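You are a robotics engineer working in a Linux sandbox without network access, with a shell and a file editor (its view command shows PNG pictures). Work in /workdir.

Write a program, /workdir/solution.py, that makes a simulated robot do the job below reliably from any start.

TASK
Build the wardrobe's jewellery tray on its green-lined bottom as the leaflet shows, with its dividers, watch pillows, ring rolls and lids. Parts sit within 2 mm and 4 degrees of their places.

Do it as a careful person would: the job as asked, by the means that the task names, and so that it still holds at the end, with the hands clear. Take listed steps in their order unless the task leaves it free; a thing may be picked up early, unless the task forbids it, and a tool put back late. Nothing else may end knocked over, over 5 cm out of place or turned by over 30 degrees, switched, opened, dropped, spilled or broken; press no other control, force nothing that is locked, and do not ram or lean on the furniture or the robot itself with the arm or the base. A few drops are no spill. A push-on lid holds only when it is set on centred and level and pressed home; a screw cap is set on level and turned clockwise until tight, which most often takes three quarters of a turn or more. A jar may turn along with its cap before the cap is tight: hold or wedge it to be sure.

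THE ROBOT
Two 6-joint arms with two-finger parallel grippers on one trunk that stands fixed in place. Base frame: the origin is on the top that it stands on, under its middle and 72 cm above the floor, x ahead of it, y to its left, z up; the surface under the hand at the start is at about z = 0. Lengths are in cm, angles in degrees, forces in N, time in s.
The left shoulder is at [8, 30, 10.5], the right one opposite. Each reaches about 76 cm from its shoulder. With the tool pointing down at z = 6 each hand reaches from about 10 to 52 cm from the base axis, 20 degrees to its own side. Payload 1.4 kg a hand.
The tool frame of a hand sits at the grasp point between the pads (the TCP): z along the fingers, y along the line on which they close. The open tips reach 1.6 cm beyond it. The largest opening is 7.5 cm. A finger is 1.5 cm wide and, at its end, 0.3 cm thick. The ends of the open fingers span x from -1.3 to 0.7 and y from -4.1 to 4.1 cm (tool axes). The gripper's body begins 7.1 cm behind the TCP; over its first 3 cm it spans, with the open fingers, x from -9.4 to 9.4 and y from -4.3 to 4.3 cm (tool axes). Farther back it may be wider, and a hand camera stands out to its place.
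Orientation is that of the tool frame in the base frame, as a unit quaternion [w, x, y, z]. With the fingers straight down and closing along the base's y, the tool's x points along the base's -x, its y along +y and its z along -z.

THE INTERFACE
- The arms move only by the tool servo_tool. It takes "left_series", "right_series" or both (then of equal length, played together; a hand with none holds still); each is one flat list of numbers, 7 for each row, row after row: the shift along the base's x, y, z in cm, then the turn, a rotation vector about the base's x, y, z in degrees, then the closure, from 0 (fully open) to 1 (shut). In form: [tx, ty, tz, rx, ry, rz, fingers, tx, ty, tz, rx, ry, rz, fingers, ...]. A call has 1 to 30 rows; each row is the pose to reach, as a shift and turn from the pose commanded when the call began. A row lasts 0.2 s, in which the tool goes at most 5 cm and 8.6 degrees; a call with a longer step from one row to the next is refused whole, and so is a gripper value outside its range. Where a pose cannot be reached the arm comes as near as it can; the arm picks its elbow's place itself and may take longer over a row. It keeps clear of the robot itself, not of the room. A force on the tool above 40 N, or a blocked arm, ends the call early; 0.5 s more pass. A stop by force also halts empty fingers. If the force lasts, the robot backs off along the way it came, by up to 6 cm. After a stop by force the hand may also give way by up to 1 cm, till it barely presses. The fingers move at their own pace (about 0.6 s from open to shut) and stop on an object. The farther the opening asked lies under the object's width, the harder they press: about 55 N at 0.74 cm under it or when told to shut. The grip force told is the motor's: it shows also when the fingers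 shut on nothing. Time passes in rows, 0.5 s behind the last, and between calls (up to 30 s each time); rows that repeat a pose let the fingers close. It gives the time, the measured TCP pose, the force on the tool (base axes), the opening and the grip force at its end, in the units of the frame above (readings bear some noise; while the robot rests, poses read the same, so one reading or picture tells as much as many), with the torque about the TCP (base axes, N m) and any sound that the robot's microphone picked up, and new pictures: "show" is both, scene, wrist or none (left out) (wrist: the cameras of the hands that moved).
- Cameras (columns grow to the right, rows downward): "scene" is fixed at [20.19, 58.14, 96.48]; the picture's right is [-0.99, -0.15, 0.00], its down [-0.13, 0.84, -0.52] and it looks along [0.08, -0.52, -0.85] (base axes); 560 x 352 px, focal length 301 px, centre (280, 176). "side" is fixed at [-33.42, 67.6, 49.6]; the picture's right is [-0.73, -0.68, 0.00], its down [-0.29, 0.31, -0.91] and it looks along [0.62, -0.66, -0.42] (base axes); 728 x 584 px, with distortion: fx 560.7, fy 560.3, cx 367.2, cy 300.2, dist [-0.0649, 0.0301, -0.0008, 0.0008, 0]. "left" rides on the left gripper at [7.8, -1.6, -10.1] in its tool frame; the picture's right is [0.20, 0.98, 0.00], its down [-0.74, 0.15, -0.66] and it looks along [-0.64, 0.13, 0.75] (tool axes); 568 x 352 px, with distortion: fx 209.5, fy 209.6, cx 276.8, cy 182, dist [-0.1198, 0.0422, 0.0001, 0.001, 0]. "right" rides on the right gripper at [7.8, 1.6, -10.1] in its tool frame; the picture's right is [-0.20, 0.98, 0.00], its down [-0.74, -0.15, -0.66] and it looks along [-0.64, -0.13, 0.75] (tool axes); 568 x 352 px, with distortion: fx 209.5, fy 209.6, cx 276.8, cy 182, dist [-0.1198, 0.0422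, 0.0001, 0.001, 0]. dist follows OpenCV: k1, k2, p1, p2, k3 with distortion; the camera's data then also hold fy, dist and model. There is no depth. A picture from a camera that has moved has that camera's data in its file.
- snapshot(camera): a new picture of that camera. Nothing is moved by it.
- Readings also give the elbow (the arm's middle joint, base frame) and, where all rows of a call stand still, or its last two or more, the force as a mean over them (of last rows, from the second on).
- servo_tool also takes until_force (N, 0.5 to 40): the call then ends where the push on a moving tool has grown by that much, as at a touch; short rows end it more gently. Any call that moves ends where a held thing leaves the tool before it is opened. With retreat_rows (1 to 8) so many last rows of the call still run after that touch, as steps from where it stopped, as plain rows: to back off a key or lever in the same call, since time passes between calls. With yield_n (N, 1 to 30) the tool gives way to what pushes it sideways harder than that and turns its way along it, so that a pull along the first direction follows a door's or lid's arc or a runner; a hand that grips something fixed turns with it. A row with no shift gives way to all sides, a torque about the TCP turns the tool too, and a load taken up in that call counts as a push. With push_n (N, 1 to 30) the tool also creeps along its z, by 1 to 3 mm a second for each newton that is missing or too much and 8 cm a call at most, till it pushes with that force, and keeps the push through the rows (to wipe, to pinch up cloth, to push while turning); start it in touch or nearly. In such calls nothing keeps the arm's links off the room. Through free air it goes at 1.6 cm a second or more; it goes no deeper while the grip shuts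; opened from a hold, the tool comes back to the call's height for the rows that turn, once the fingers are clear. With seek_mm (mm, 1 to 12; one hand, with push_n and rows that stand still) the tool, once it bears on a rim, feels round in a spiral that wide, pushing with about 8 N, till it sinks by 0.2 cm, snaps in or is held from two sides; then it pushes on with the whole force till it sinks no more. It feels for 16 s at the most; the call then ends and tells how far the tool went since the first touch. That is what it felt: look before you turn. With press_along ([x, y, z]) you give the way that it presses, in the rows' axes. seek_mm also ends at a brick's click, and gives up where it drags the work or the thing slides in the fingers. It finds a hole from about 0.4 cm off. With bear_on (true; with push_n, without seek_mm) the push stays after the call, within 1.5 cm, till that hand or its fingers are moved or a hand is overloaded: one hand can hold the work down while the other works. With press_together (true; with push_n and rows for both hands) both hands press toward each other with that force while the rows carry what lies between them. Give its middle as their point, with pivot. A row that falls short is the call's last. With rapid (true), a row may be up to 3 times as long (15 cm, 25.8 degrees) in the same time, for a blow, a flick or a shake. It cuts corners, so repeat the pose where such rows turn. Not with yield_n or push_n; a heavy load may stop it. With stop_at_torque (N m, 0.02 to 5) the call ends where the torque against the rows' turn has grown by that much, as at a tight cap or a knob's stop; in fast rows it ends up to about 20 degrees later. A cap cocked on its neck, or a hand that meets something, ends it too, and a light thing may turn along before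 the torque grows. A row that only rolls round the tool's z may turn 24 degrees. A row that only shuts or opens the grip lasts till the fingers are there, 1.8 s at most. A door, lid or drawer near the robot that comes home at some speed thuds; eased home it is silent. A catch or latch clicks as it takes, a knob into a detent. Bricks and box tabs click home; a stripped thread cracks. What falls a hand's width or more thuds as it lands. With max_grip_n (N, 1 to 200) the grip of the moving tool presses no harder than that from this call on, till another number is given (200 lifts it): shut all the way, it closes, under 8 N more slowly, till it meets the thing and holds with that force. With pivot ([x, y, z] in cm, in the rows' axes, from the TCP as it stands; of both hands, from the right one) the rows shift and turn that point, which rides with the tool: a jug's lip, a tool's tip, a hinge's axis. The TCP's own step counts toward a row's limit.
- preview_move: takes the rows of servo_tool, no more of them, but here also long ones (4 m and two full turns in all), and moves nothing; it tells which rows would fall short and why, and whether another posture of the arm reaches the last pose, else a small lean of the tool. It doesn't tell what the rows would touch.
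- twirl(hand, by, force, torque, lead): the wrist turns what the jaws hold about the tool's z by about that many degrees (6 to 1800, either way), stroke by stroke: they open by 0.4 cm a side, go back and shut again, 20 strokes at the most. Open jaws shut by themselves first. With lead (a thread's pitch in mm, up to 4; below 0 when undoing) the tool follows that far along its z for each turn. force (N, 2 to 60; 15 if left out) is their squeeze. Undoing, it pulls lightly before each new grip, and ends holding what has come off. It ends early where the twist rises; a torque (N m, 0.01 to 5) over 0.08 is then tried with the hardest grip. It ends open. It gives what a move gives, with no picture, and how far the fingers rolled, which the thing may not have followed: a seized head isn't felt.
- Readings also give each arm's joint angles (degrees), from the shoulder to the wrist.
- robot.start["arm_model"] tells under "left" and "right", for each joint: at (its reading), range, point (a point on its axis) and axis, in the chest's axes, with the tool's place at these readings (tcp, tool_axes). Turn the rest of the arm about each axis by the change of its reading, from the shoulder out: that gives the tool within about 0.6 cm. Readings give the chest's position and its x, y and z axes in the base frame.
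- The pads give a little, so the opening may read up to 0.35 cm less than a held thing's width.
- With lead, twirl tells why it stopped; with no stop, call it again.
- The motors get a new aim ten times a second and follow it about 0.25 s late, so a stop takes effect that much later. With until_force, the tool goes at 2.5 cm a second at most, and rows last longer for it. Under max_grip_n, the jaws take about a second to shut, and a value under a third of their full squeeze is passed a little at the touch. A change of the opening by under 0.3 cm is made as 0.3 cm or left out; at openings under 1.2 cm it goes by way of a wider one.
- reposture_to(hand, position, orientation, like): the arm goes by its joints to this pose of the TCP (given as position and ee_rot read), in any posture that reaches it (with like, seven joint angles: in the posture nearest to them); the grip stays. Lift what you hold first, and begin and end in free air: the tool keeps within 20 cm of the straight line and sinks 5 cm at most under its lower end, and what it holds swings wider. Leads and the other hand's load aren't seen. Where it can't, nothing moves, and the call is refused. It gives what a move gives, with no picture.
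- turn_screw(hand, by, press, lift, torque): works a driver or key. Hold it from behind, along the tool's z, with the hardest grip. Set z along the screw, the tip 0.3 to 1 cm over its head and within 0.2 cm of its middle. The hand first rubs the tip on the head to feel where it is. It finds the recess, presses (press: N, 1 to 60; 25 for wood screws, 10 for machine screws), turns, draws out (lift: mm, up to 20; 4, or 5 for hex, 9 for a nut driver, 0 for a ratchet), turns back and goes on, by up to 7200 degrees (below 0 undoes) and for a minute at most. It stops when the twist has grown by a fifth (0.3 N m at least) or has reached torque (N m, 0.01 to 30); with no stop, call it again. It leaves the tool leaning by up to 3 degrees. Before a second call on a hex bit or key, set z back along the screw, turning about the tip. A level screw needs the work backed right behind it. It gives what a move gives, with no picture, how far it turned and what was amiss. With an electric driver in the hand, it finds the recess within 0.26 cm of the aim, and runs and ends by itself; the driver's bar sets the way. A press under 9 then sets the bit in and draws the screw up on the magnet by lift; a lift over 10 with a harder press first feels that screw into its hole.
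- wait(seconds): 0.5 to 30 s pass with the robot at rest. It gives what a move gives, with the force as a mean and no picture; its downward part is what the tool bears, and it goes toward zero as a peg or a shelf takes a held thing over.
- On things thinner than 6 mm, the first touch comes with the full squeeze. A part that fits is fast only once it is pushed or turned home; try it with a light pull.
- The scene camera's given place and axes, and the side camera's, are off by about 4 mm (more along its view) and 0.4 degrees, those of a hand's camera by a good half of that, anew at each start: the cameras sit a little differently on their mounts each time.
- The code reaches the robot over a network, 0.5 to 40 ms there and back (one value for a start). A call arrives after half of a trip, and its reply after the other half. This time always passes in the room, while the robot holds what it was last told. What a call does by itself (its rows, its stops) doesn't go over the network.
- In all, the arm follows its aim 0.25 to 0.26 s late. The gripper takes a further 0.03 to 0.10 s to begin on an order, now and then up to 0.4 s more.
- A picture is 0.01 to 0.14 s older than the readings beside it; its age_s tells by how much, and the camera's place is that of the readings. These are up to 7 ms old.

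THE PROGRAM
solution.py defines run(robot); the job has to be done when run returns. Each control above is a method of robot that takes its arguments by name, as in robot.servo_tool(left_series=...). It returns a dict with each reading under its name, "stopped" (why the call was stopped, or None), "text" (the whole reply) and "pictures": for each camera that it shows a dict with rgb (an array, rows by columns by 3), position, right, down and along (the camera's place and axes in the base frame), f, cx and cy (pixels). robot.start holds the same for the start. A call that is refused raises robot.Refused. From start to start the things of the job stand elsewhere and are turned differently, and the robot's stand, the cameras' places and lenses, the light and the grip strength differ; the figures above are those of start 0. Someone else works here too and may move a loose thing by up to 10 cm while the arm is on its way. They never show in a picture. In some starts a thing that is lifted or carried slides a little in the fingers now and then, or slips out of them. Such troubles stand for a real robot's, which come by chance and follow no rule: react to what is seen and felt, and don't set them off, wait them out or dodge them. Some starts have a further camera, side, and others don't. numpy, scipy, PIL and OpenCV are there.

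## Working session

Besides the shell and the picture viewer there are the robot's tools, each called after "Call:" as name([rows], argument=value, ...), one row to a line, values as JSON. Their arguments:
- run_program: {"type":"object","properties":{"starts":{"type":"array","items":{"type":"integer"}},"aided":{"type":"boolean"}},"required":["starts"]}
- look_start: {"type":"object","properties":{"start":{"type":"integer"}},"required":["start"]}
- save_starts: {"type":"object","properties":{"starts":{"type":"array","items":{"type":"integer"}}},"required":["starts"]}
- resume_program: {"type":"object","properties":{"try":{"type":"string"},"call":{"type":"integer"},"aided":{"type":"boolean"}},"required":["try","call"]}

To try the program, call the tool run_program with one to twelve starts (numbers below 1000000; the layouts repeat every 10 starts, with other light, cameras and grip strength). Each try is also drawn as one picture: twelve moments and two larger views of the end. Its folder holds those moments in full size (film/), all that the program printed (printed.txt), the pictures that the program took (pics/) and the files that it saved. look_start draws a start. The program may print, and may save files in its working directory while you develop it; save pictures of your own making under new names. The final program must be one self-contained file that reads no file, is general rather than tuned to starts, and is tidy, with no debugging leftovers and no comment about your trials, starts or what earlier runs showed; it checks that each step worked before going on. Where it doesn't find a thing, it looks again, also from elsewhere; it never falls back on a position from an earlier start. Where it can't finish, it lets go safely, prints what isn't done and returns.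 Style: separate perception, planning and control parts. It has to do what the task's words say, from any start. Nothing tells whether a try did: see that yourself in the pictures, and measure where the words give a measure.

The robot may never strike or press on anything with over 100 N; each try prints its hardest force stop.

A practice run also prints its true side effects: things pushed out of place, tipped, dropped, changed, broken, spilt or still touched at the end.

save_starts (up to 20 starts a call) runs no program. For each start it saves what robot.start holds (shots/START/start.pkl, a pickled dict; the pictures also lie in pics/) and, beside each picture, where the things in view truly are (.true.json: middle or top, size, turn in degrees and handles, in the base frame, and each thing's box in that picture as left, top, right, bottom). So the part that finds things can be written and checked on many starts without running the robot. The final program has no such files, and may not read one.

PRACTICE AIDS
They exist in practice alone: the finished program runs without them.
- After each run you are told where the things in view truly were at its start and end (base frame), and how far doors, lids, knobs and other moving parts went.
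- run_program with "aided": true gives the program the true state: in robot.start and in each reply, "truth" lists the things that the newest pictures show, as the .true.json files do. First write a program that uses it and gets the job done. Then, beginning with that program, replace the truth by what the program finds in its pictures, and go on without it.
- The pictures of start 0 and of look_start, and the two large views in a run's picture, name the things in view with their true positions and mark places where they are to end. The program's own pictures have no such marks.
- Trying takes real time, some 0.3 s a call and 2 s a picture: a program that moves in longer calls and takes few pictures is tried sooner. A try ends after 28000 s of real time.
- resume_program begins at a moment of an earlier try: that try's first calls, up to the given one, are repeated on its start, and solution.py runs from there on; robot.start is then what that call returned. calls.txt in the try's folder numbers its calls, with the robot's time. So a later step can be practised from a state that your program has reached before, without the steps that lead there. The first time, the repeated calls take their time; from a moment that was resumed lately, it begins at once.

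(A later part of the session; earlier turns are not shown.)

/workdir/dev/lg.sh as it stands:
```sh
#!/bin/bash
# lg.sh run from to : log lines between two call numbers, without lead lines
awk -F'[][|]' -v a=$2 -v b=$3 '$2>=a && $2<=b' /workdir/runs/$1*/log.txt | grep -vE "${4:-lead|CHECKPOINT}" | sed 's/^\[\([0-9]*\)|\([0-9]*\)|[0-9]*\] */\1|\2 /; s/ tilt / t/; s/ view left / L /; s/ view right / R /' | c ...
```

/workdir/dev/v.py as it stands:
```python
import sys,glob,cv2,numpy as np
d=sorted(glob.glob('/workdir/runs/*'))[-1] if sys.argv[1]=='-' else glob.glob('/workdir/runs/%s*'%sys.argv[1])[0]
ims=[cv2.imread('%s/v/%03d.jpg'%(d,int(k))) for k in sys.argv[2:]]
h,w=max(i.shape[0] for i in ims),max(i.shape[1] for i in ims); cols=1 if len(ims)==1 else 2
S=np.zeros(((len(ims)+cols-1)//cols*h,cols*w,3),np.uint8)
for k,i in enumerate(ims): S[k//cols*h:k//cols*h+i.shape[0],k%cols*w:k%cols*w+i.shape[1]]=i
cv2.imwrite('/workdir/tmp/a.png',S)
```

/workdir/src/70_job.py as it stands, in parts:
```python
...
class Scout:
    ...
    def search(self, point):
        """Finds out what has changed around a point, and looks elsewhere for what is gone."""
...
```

```bash
cd /workdir; for r in 020_start74 020_start79; do echo == $r; dev/lg.sh $r 0 1000 "lead|CHECKPOINT|view|FOUND|gripped|push_home|RELEASE" 130 | sed 's/ [0-9.]* ok;/+/g' | grep -vE "start_(near|far)_end 0 .* ok" ; done
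```

```text
== 020_start74
22|13 sift 13
22|13 TAKE long wall left 13.92 55.07 3.14 fit t0 at 6.40 0.00 4.00
46|22 PRESS long wall
53|25 press 5.30
57|27 PLACED lwa+
57|27 TAKE long wall left 18.42 55.46 3.14 fit t0 at -6.40 0.00 4.00
80|36 PRESS long wall
87|39 press 5.24
92|41 PLACED lwa+ lwa+
92|41 TAKE short wall left 30.35 -2.16 3.20 fit t0 at -1.60 0.00 4.00
115|50 PRESS short wall
122|53 press 5.20
127|55 PLACED lwa+ lwa+ swa 0.06 E(-0.1 0.2 0.2 t1);
127|55 PULL 48.24 24.72 1.21
136|58 press 3.19
138|59 press 3.25
140|60 press 3.28
142|61 press 3.30
145|62 PULLED 41.53 21.44 1.23 10.18
145|62 TAKE short wall left 29.44 19.01 3.17 fit t1 at -1.60 0.00 4.00
168|71 PRESS short wall
175|74 press 5.29
180|76 PLACED lwa+ lwa+ swa+
180|76 TAKE short wall left 30.68 2.35 3.15 fit t30 at 1.60 0.00 4.00
203|85 PRESS short wall
211|88 press 5.31
215|90 PLACED lwa+ lwa+ swa+ swa+
215|90 TAKE long divider left 22.92 55.84 2.70 fit t0 at -6.20 0.00 3.10
238|99 PRESS long divider
245|102 press 4.46
249|104 PLACED lwa+ lwa+ swa+ swa+ ldi+
249|104 TAKE long divider left 27.39 56.19 2.68 fit t0 at -6.20 0.00 3.10
272|113 PRESS long divider
279|116 press 4.45
283|118 PLACED lwa+ lwa+ swa+ swa+ ldi+ ldi+
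283|118 TAKE short divider left 30.02 -6.61 2.72 fit t0 at 1.30 0.00 3.10
306|127 PRESS short divider
313|130 press 4.53
317|132 PLACED lwa+ lwa+ swa+ swa+ ldi+ ldi+ sdi+
317|132 TAKE short divider left 29.70 -11.10 2.73 fit t10 at 1.30 0.00 3.10
342|142 PRESS short divider
349|145 press 4.54
353|147 PLACED lwa+ lwa+ swa+ swa+ ldi+ ldi+ sdi+ sdi+
353|147 TAKE ring roll left 28.43 -19.40 1.66 fit t30 at 0.00 0.00 3.05
373|156 lower 0 3.22 AGAIN
379|159 lower 1 3.41 AGAIN
385|162 lower 2 1.12 ok
388|162 PRESS ring roll
393|164 press 4.08
395|165 PLACED lwa+ lwa+ swa+ swa+ ldi+ ldi+ sdi+ sdi+ rro 0.00 E(
395|165 TAKE ring roll right 31.49 -27.26 1.68 stand t0 at 0.00 0.00 3.05
409|169 STAND 26.05 -23.11 0.00 -15.04
418|172 UNDONE ring roll watch pillow watch pillow lid lid
418|172 END 1276s
== 020_start79
21|13 sift 13
21|13 TAKE long wall left 2.10 50.00 2.24 fit t0 at -6.40 0.00 4.00
45|22 PRESS long wall
52|25 press 5.34
56|27 PLACED lwa+
56|27 TAKE long wall left 19.12 54.66 3.22 fit t10 at 2.50 0.00 4.00
81|37 PRESS long wall
88|40 press 5.40
93|42 PLACED lwa+ lwa+
93|42 TAKE short wall left 23.75 -6.90 3.15 fit t0 at 1.60 0.00 4.00
116|51 PRESS short wall
123|54 press 5.23
128|56 PLACED lwa+ lwa+ swa+
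128|56 TAKE short wall right 22.04 -11.09 3.17 stand t0 at 0.00 0.00 4.00
138|60 STAND 6.29 9.79 0.00 -27.28
146|63 TAKE short wall right 6.32 9.92 2.26 fit t19 at 1.60 0.00 4.00
170|72 PRESS short wall
177|75 press 5.50
182|77 PLACED lwa+ lwa+ swa+ swa+
182|77 TAKE long divider left 28.10 55.28 2.78 fit t0 at 6.20 0.00 3.10
203|86 start_far_end 0 1.61 0.94 AGAIN
206|87 start_far_end 1 1.71 1.20 AGAIN
209|88 start_far_end 2 1.74 1.39 ok
212|88 TAKE long divider left 32.62 55.67 2.78 fit t0 at -6.20 0.00 3.10
234|98 start_far_end 0 0.79 -0.51 AGAIN
237|99 start_far_end 1 0.51 0.57 AGAIN
243|102 start_near_end 0 0.55 -0.79 AGAIN
250|105 start_near_end 1 0.65 -0.54 ok
253|106 start_far_end 2 0.41 0.77 AGAIN
259|109 start_near_end 0 0.60 -1.11 AGAIN
266|112 start_near_end 1 0.71 -0.61 ok
269|113 start_far_end 3 0.40 0.63 AGAIN
269|113 TROUBLE the long divider does not go in
269|113 RECOVER
286|118 sift 5 ldi0.65/476
294|122 start_near_end 0 0.51 -0.55 AGAIN
301|125 start_near_end 1 0.59 -0.46 AGAIN
308|128 start_near_end 2 0.64 -0.45 AGAIN
315|131 start_near_end 3 0.66 -0.53 ok
318|132 start_far_end 0 0.38 0.27 AGAIN
324|135 start_near_end 0 0.41 -0.72 AGAIN
331|138 start_near_end 1 0.47 -0.45 AGAIN
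338|141 start_near_end 2 0.50 -0.45 AGAIN
345|144 start_near_end 3 0.52 -0.44 AGAIN
352|147 start_near_end 4 0.63 -0.81 AGAIN
352|147 TROUBLE the long divider does not go in
352|147 RECOVER
365|152 sift 5 LOST:ldi0.45/482
365|152 sift 5 LOST:ldi0.52/430
365|152 sift 5 ldi0.52/434
365|152 STAND 29.20 39.59 0.00 8.60
373|155 TAKE long divider left 29.75 16.89 3.10 fit t9 at -6.20 0.00 3.10
398|165 PRESS long divider
405|168 press 4.35
409|170 PLACED lwa+ lwa+ swa+ swa+ ldi+
409|170 TAKE long divider left 29.38 39.59 1.84 fit t9 at -6.20 0.00 3.10
432|179 PRESS long divider
439|182 press 4.35
444|184 PLACED lwa+ lwa+ swa+ swa+ ldi+ ldi+
444|184 TAKE short divider left 20.30 -15.24 2.68 fit t10 at 1.30 0.00 3.10
470|194 PRESS short divider
477|197 press 4.38
482|199 PLACED lwa+ lwa+ swa+ swa+ ldi+ ldi+ sdi+
482|199 TAKE short divider left 18.54 -19.45 2.68 fit t20 at -1.30 0.00 3.10
509|210 PRESS short divider
516|213 press 4.45
521|215 PLACED lwa+ lwa+ swa+ swa+ ldi+ ldi+ sdi+ sdi+
526|215 UNDONE ring roll ring roll watch pillow watch pillow lid lid
526|215 END 1975s
```

```bash
cd /workdir && dev/lg.sh 020_start79 192 212 "CHECKPOINT" 150;  dev/lg.sh 020_start74 108 147 "CHECKPOINT" 150 | grep -v "lead [0-9]*  dq"; python dev/v.py 020_start79 85 86 88; cp tmp/a.png tmp/b.png;  python dev/v.py 020_start74 55 58 61 62
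```

```text
192|81 L ldi H 29/0.77,8/0.81 moved 0.02 0.0 T(-0.4 -0.1 -0.1 t1) |
194|82 L ldi H 55/0.88,9/0.91 moved 0.04 0.1 T(-0.3 -0.1 -0.0 t2) |
195|82 lead 12  dq 0.09 0.57 -0.26 0.07 -0.04 0.04 q 34 -7 116 67 91 41 F -1 1 -1 w 0.52
196|83 L ldi H 54/0.96,8/0.90 moved 0.02 0.1 T(-0.3 -0.1 -0.0 t2) |
197|83 lead 9  dq 0.10 0.08 0.23 0.02 -0.21 -0.09 q 34 -8 117 66 91 41 F 1 -1 1 w 0.52
198|84 L ldi H 52/0.96,7/0.96 moved 0.00 0.0 T(-0.3 -0.1 0.0 t2) |
199|84 lead 29 T dq 0.08 -0.32 -0.49 0.48 0.05 -0.15 q 34 -8 120 62 91 41 F 2 0 1 w 0.52
200|85 L ldi H 53/0.95,8/0.87 moved 0.00 0.0 T(-0.3 -0.1 -0.0 t3) |
200|85 start_near_end 0 1.08 -0.42 ok
202|85 lead 56 T dq 0.18 -0.77 -0.56 -0.01 0.59 0.03 q 33 -5 120 61 89 40 F 1 -1 2 w 0.52
203|86 L ldi H 51/0.77,6/0.41 moved 0.02 0.0 T(-0.2 -0.1 0.3 t4) |
203|86 start_far_end 0 1.61 0.94 AGAIN
205|86 lead 56 T dq 0.02 -0.49 -0.48 -0.07 0.51 0.14 q 32 -5 120 61 89 40 F 2 -1 1 w 0.52
206|87 L ldi H 52/0.73,8/0.65 moved 0.03 0.1 T(-0.3 -0.1 0.4 t5) |
206|87 start_far_end 1 1.71 1.20 AGAIN
208|87 lead 56 T dq 0.17 -0.54 -0.19 0.31 0.33 0.05 q 33 -5 121 62 89 40 F -2 2 0 w 0.52
209|88 L ldi H 48/0.86,4/0.49 moved 0.03 0.1 T(-0.2 -0.2 0.5 t4) |
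209|88 start_far_end 2 1.74 1.39 ok
209|88 RELEASE long divider 0.10 -0.00 2.94 0.03 -0.81 -0.22
210|88 lead 4 T dq 0.02 -0.08 0.18 -0.13 0.09 0.08 q 33 -5 121 62 89 40 F -1 0 -2 w 0.52
212|88 lead 7  dq -0.06 0.23 0.46 -0.39 0.13 -0.23 q 32 -6 113 71 89 40 F -1 0 0 w 1.51
212|88 TAKE long divider left 32.62 55.67 2.78 fit t0 at -6.20 0.00 3.10
108|48 lead 29 T dq -0.08 -0.17 -0.73 0.88 -0.00 -0.24 q 14 10 99 69 82 -63 F 2 0 2 w 0.93
109|49 L swa H 44/0.81,5/0.91 moved 0.01 0.0 T(-0.0 -0.1 0.0 t5) |
109|49 start_near_end 0 0.96 -0.45 ok
111|49 lead 56 T dq -0.06 -0.29 0.06 0.10 -0.22 -0.01 q 17 12 100 68 86 -61 F -1 1 -3 w 0.93
112|50 L swa H 44/0.84,5/0.97 moved 0.01 0.0 T(-0.1 -0.1 0.0 t1) |
112|50 start_far_end 0 1.83 1.72 ok
112|50 RELEASE short wall 0.00 -0.01 2.72 -0.37 -0.12 0.27
113|50 lead 4 T dq 0.04 -0.13 0.16 -0.12 -0.04 -0.01 q 17 12 101 68 86 -61 F 2 -2 1 w 0.93
115|50 PRESS short wall
117|51 L bbo  243/0.97,174/0.97 moved 0.05 0.1 T(-0.0 -0.1 0.0 t1) |
119|52 L bbo  220/0.97,153/0.97 moved 0.02 0.0 T(-0.1 -0.1 0.0 t1) |
121|53 L bbo  232/0.97,165/0.98 moved 0.01 0.0 T(-0.1 -0.1 0.0 t1) |
122|53 lead 23 T dq -0.05 -1.04 -1.09 1.33 0.22 0.08 q 17 12 103 65 88 -60 F 0 0 6 w 0.00
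122|53 press 5.20
123|54 L bbo  156/0.95,6/0.94 moved 0.02 0.1 T(-0.0 -0.1 0.0 t0) |
127|55 L swa  22/0.63,6/0.97 25/0.98,7/0.96 moved 0.09 0.4 T(-0.0 -0.2 0.0 t1) |
127|55 PLACED lwa 0.03 ok; lwa 0.05 ok; swa 0.06 E(-0.1 0.2 0.2 t1);
127|55 PULL 48.24 24.72 1.21
130|56 L swa  100/0.91,6/0.86 moved 0.07 0.2 T(-0.0 -0.2 0.1 t1) |
132|57 L swa  107/0.87,8/0.88 moved 0.09 0.3 T(-0.0 -0.1 0.1 t1) |
134|58 L swa  111/0.78,8/0.74 moved 0.05 0.2 T(-0.0 -0.1 0.1 t1) |
135|58 gripped 0.93
136|58 lead 13 T dq -0.91 0.29 -0.20 -2.10 1.51 -0.90 q 25 13 106 59 88 -53 F 5 0 0 w 0.93
136|58 press 3.19
137|59 L bbo  156/0.90,6/0.42 moved 0.17 0.6 T(0.2 -0.1 -0.0 t0) |
138|59 lead 14 T dq -0.63 0.44 -0.37 -1.81 1.67 -0.52 q 29 9 111 59 88 -48 F 5 1 0 w 0.93
138|59 press 3.25
139|60 L bbo  164/0.93,6/0.50 moved 0.19 0.3 T(0.2 -0.1 -0.0 t0) |
140|60 lead 14 T dq -0.76 0.56 -0.53 -1.59 1.54 -0.64 q 34 6 115 58 88 -43 F 6 0 0 w 0.93
140|60 press 3.28
141|61 L bbo  166/0.95,6/0.67 moved 0.21 0.2 T(0.1 -0.1 -0.0 t0) |
142|61 lead 5 T dq -0.04 -0.03 -0.10 0.02 0.18 0.14 q 34 6 115 58 89 -43 F -1 0 0 w 0.93
142|61 press 3.30
145|62 L bbo  185/0.93,53/0.97 moved 0.13 0.5 T(-0.0 -0.1 -0.0 t0) | sho0.6
145|62 PULLED 41.53 21.44 1.23 10.18
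145|62 TAKE short wall left 29.44 19.01 3.17 fit t1 at -1.60 0.00 4.00
147|63 L swa  110/0.94,7/0.86 moved 0.06 0.1 T(-0.1 0.0 0.4 t0) |
```

View /workdir/tmp/b.png

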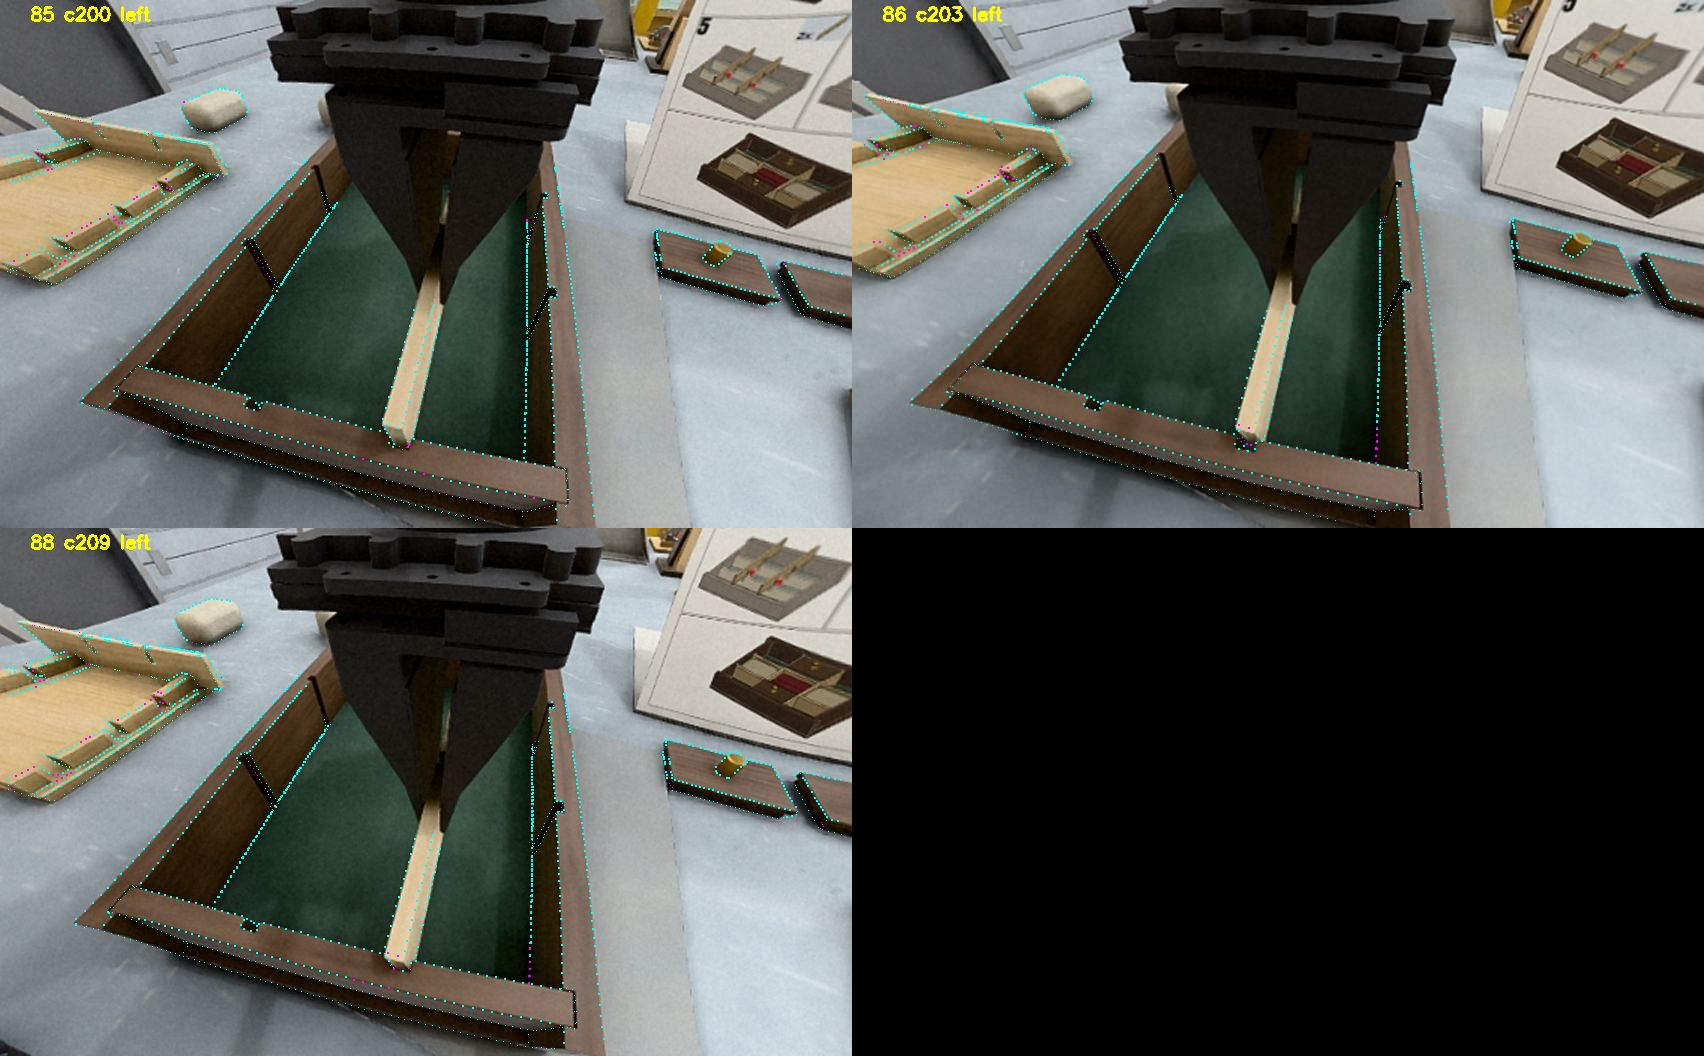

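View /workdir/tmp/a.png

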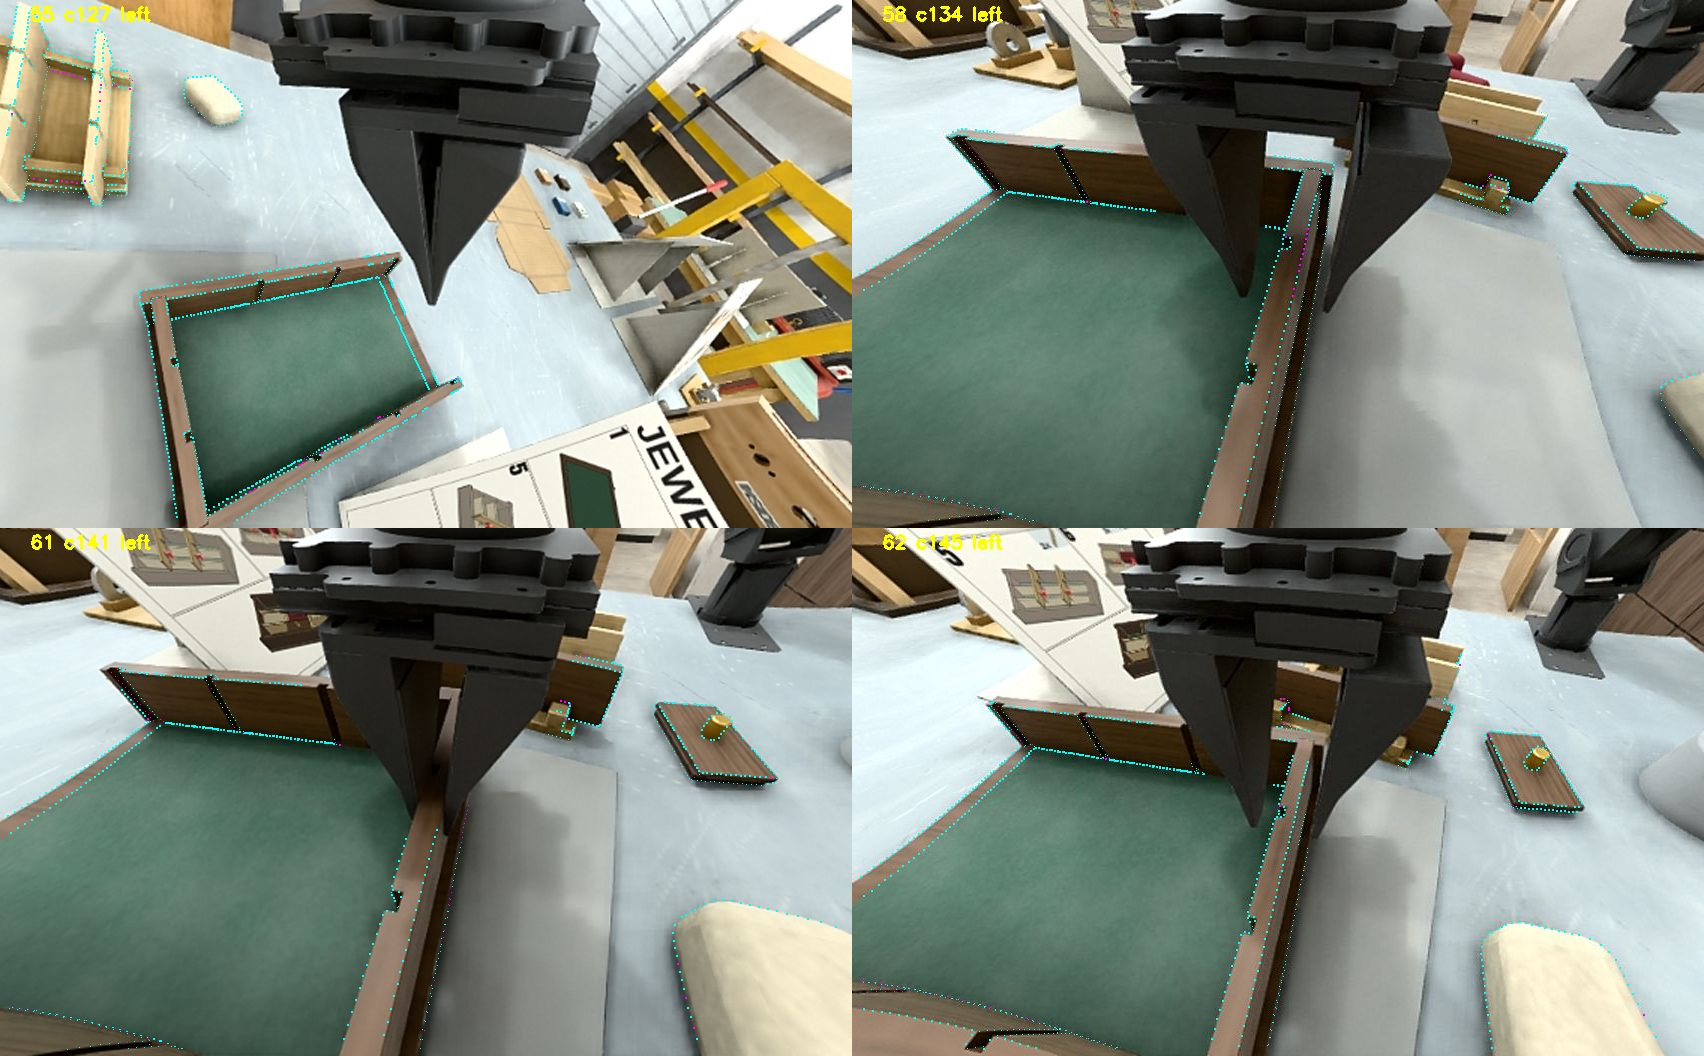

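```bash
cd /workdir && cat > dev/st1.py <<'E'
import re,glob,sys,collections
rows=collections.defaultdict(list)
for f in sorted(sum([glob.glob('runs/%s*/log.txt'%a) for a in sys.argv[1:]],[])):
    L=open(f).read().split('\n')
    for i,l in enumerate(L):
        m=re.search(r'start_far_end (\d) (\S+) (\S+) (\w+)',l)
        if m:
            v=re.search(r'view \w+ (\w+) H.*tilt (\d+)',L[i-1])
            if v: rows[v.group(1)].append((f[5:16],int(m.group(1)),float(m.group(2)),float(m.group(3)),m.group(4),int(v.group(2))))
for k,r in rows.items():
    good=[x for x in r if x[5]<=1 and x[4]=='ok']
    print(k,len(r),'good',len(good),'diffs',*sorted('%.2f'%(x[2]-x[3]) for x in good)[-12:],'min far',min(x[3] for x in good))
    for x in r:
        if x not in good: print('    ',*x)
E
python dev/st1.py 012 013 016 017 018 019 020
```

```text
lwa 41 good 33 diffs 0.08 0.08 0.10 0.10 0.11 0.12 0.13 0.14 0.14 0.14 0.14 0.16 min far 0.37
     013_start50 0 0.49 0.24 AGAIN 1
     013_start54 0 0.24 0.1 AGAIN 0
     013_start54 1 0.21 0.14 AGAIN 1
     013_start55 0 0.29 0.22 AGAIN 1
     013_start55 1 0.35 0.2 AGAIN 1
     013_start55 2 0.35 0.2 AGAIN 1
     013_start55 3 0.42 0.2 AGAIN 1
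     013_start55 4 0.33 0.2 AGAIN 1
swa 35 good 35 diffs 0.11 0.11 0.11 0.11 0.12 0.12 0.12 0.12 0.12 0.13 0.13 0.17 min far 0.5
ldi 38 good 29 diffs 0.14 0.14 0.17 0.17 0.19 0.20 0.20 0.21 0.21 0.23 0.24 0.25 min far 0.4
     018_start68 0 1.59 1.46 ok 4
     020_start79 0 1.61 0.94 AGAIN 4
     020_start79 1 1.71 1.2 AGAIN 5
     020_start79 2 1.74 1.39 ok 4
     020_start79 0 0.79 -0.51 AGAIN 10
     020_start79 1 0.51 0.57 AGAIN 10
     020_start79 2 0.41 0.77 AGAIN 11
     020_start79 3 0.4 0.63 AGAIN 11
     020_start79 0 0.38 0.27 AGAIN 10
sdi 36 good 27 diffs 0.09 0.09 0.10 0.10 0.10 0.11 0.11 0.12 0.13 0.16 0.17 0.18 min far 0.28
     013_start52 0 0.3 0.14 AGAIN 1
     013_start52 1 0.32 0.25 AGAIN 0
     013_start52 2 0.17 0.03 AGAIN 1
     013_start52 3 0.29 0.09 AGAIN 1
     013_start52 4 0.23 0.08 AGAIN 1
     013_start52 0 0.34 0.18 AGAIN 1
     013_start52 1 0.39 0.19 AGAIN 1
     013_start52 2 0.39 0.25 AGAIN 1
     013_start52 3 0.33 0.16 AGAIN 1
```

```bash
cd /workdir; wc -l src/*.py; cat src/65_fitting.py
```

```text
   115 src/00_head.py
   219 src/10_kit.py
   126 src/20_arm_model.py
   232 src/30_pictures.py
   427 src/35_tracker.py
   370 src/40_finder.py
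   170 src/50_planner.py
   240 src/55_route.py
   177 src/60_arm.py
   208 src/65_fitting.py
   312 src/70_job.py
  2596 total


# ======================================================================================
# Control: leading a held part into its seat
# ======================================================================================

# The boards whose grooves take the ends of a board.
MATES = {SHORT_WALL: LONG_WALL, LONG_DIVIDER: SHORT_WALL, SHORT_DIVIDER: LONG_WALL}


def sway(count, radius):
    """Circles, as complex numbers, of ten rows each; they swell at first and die away at last."""
    rows = np.arange(count)
    return radius * np.interp(rows, (0, 5, count - 8, count - 1), (0, 1, 1, 0)) \
        * np.exp(.2j * np.pi * rows)


class Fitting:
    """What fitting a board and fitting a block have in common."""

    def __init__(self, arm, seat):
        self.arm, self.seat, self.tracker = arm, seat, arm.tracker
        self.body, self.entry = arm.load, ENTRY[arm.load.kind]

    def arrive(self, T):
        """Carries the part over the tray and makes sure that the tray is still there."""
        tray = self.tracker.tray
        self.arm.travel_over(T, (2, 1))
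        self.tracker.unsettle(tray, .1)
        support = self.arm.check_hold()
        if pooled([support[body] for body in support if tray in (body, body.parent)]).share < .45:
            self.tracker.unsettle(tray, 1)
            raise Trouble('the tray is not where it was')

    def hover(self, tool, times):
        for _ in range(times):
            self.arm.settle_at(tool())
            self.arm.check_hold(.01)

    def push(self, poses):
        self.arm.lead(poses)
        self.tracker.unsettle(self.tracker.tray, .04)
        self.arm.check_hold(.03)

    def repeat(self, attempt, times):
        """Makes ever bolder attempts until one works."""
        if not any(attempt(boldness) for boldness in range(times)):
            raise Trouble(f'the {self.body.kind} does not go in')

    def height(self):
        return rise(self.body.kind, self.body.pose, self.tracker.tray.pose @ self.seat)

    def finish(self, home=True):
        """Lets the part go. It is expected to lie in its seat then, or else to stand high in it."""
        arm, tray = self.arm, self.tracker.tray
        arm.relax()
        height = 0 if home else self.height()
        spread = np.array([.06, .06, .04 + height / 2] + [6 / self.body.shape.size[X]] * 3)
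        arm.let_go(tray, 1)
        self.tracker.put(self.body, shift(z=height) @ self.seat,
                         spread * (1 + (self.body.kind in CUSHIONS)), tray)
        arm.withdraw(4)


class BoardFitting(Fitting):
    """Starts the end of a board that the camera sees, then the other, and pushes it home. An
    end that meets the rim of its groove or the top of its pin is swayed until it sinks."""

    def __init__(self, arm, seat):
        super().__init__(arm, seat)
        self.on_pins = self.body.kind == LONG_WALL
        self.near = np.sign(self.body.value[X, X])
        self.half = PINS[-1, X] if self.on_pins else self.body.shape.size[X] / 2
        self.slope, self.short = (.8, 0) if self.on_pins else (1.4, -.15)

    def target(self):
        """The seat in the base frame, moved to where the grooves for it have come to be."""
        seat = self.seat
        mates = [b for b in self.tracker.all(MATES.get(self.body.kind)) if b.place is not None]
        if mates:
            ends = apply(seat, grid((-self.half, self.half), (0,), (self.entry,)))
            mates = [min(mates, key=lambda b: norm(b.place[:3, 3] - end)) for end in ends]
            a, b = (apply(mate.value @ inv(mate.place), end) for mate, end in zip(mates, ends))
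            seat = flat(*(a + b)[:2] / 2, seat[Z, 3], np.degrees(np.arctan2(*(b - a)[1::-1])))
        return self.tracker.tray.pose @ seat

    def tool(self, depths, along=0, across=(0, 0)):
        """The tool's pose at which the near and the far end are so deep in, and so far aside."""
        tilt, yaw = (np.degrees(np.arcsin(self.near * (a - b) / 2 / self.half))
                     for a, b in (depths, across))
        part = shift(self.near * (self.half + along), across[0], self.entry - depths[0]) \
            @ turn(Z, yaw) @ turn(Y, tilt) @ shift(-self.near * self.half)
        return self.target() @ part @ inv(self.body.value)

    def dipped(self, depth, aside=0j):
        """The tool's pose with the near end at a depth, and the far end held higher."""
        return self.tool((depth, depth - self.slope), self.short + self.on_pins * aside.real,
                         (aside.imag, aside.imag))

    def depths(self):
        """How deep the near and the far end are in."""
        ends = grid((self.near * self.half, -self.near * self.half), (0,), (0,))
        return self.entry - apply(inv(self.target()) @ self.body.pose, ends)[:, Z]

    def near_end_is_in(self):
        return self.depths()[0] > (.35 if self.on_pins else .65)

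    def start_near_end(self, boldness):
        self.hover(lambda: self.dipped(-.7), 2)
        count = 29 if boldness == 0 else 56
        depths = np.interp(np.linspace(0, 1, count), (0, .1, .8, 1),
                           (-.7, -.2, .7, 1 if self.on_pins else 1.4))
        self.push([self.dipped(*row) for row in zip(depths, sway(count, .1 + .16 * boldness))])
        return self.near_end_is_in()

    def start_far_end(self, boldness):
        """In grooves the near end is kept against the back of its own, so that the far end clears."""
        if not self.near_end_is_in():
            self.repeat(self.start_near_end, 5)
        depths = np.interp(np.linspace(0, 1, 56), (0, .1, .7, 1),
                           (-.6, -.3, .8, 1.3 if self.on_pins else 1.9))
        aside = sway(56, .22 + .2 * boldness)
        along = np.interp(depths, (-.6, -.3, .6, 1), (self.short, *[.3 + .1 * boldness] * 2, 0)) \
            + np.interp(depths, (.6, 1), (0, .7)) * aside.real
        self.push([self.tool((max(d, .8 if self.on_pins else 1), d), a * (not self.on_pins), (0, s))
                   for d, a, s in zip(depths, along, aside.imag)])
        return self.depths().min() > (.4 if self.on_pins else 1.2)

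    def push_home(self, boldness):
        """The board is home at its full depth, or near that once it goes no deeper."""
        before, beyond = self.depths().min(), self.entry + .8 + .5 * boldness
        depths = np.r_[np.linspace(before - .2, beyond, 12 + int(3 * self.entry)), [beyond] * 4]
        self.push([self.tool((d, d), s.real, (s.imag, s.imag))
                   for d, s in zip(depths, sway(len(depths), .08 + .15 * boldness))])
        after = self.depths().min()
        return after > self.entry - (.45 if boldness and after < before + .08 else .15)

    def run(self):
        """Tells whether the board went home. One that sticks is let go, since drawing it back
        would lift the boards that it is wedged in."""
        self.arrive(self.dipped(-1.3))
        self.repeat(self.start_far_end, 4)
        home = False
        try:
            home = any(self.push_home(boldness) for boldness in range(3))
        finally:
            self.finish(home)
        return home


class BlockFitting(Fitting):
    """Lowers a cushion or a lid into its cell."""

    def tool(self, height, x=0, y=0):
        return self.tracker.tray.pose @ self.seat @ shift(x, y, height) @ inv(self.body.value)

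    def lower_cushion(self, boldness):
        """A cushion goes down until the fingers reach the dividers, and slides the rest."""
        release = RELEASE[self.body.kind]
        heights = np.interp(np.arange(29), (0, 25), (self.entry + .5, release - .9 - .4 * boldness))
        self.push([self.tool(h, s.real, s.imag) for h, s in zip(heights, sway(29, .1 + .17 * boldness))])
        return self.height() < release + .5 + .15 * boldness

    def lower_lid(self, boldness):
        """A lid passes the wall's top with room, then goes down along the wall."""
        to_wall = np.sign(self.seat[:2, 3] @ self.seat[:2, Y])
        heights = np.interp(np.linspace(0, 1, 56), (0, .15, .3, .85, 1), (self.entry + .5, .9, .65, -.3, -.7))
        across = to_wall * np.interp(heights, (.7, .9), (.2 + .1 * boldness, -.25))
        along = sway(56, .15 + .17 * boldness).real
        self.push([self.tool(*row) for row in zip(heights, along, across)])
        return self.height() < .25

    def lower(self, boldness):
        self.hover(lambda: self.tool(self.entry + .5), 2)
        return self.lower_lid(boldness) if self.body.kind == LID else self.lower_cushion(boldness)

    def run(self):
        """Tells whether the part went home."""
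        self.arrive(self.tool(self.entry + 1.3))
        self.repeat(self.lower, 4)
        self.finish()
        return self.body.kind == LID


def press_home(arm, body, seat, grasp):
    """Presses on a part in its seat with the shut fingers, which are set as for a grasp. Tells
    whether they find its top where it belongs."""
    tracker, tool, soft = arm.tracker, seat @ grasp.pose, body.kind in CUSHIONS
    tool[Z, 3] += seat[Z, 3] + body.shape.size[Z] - apply(tool, finger_points(0))[:, Z].min()
    above = shift(z=2.8 if soft else 1.5 + rise(body.kind, body.value, seat)) @ tool

    def height():
        tracker.refit(arm.view(), tracker.tray, (.03, .3))
        return (inv(tracker.tray.pose) @ arm.hand.pose - tool)[Z, 3]

    arm.opening = 0
    arm.travel_over(tracker.tray.pose @ above, (2, 1))
    for _ in range(2 - soft):
        height()
        arm.settle_at(tracker.tray.pose @ above)
    height()
    tracker.put(body, seat, [.03] * 3 + [.3] * 3, tracker.tray)
    for beyond in (1.2, 2.2, 3.2):
        arm.ease_to(tracker.tray.pose @ shift(z=-beyond) @ tool, .3, 4, touching=True)
        if (found := height()) < (.35 if soft else .2):
            break
    arm.ease_to(tracker.tray.pose @ shift(z=3) @ tool)
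    return -.7 < found < (.7 if soft else .35)
```

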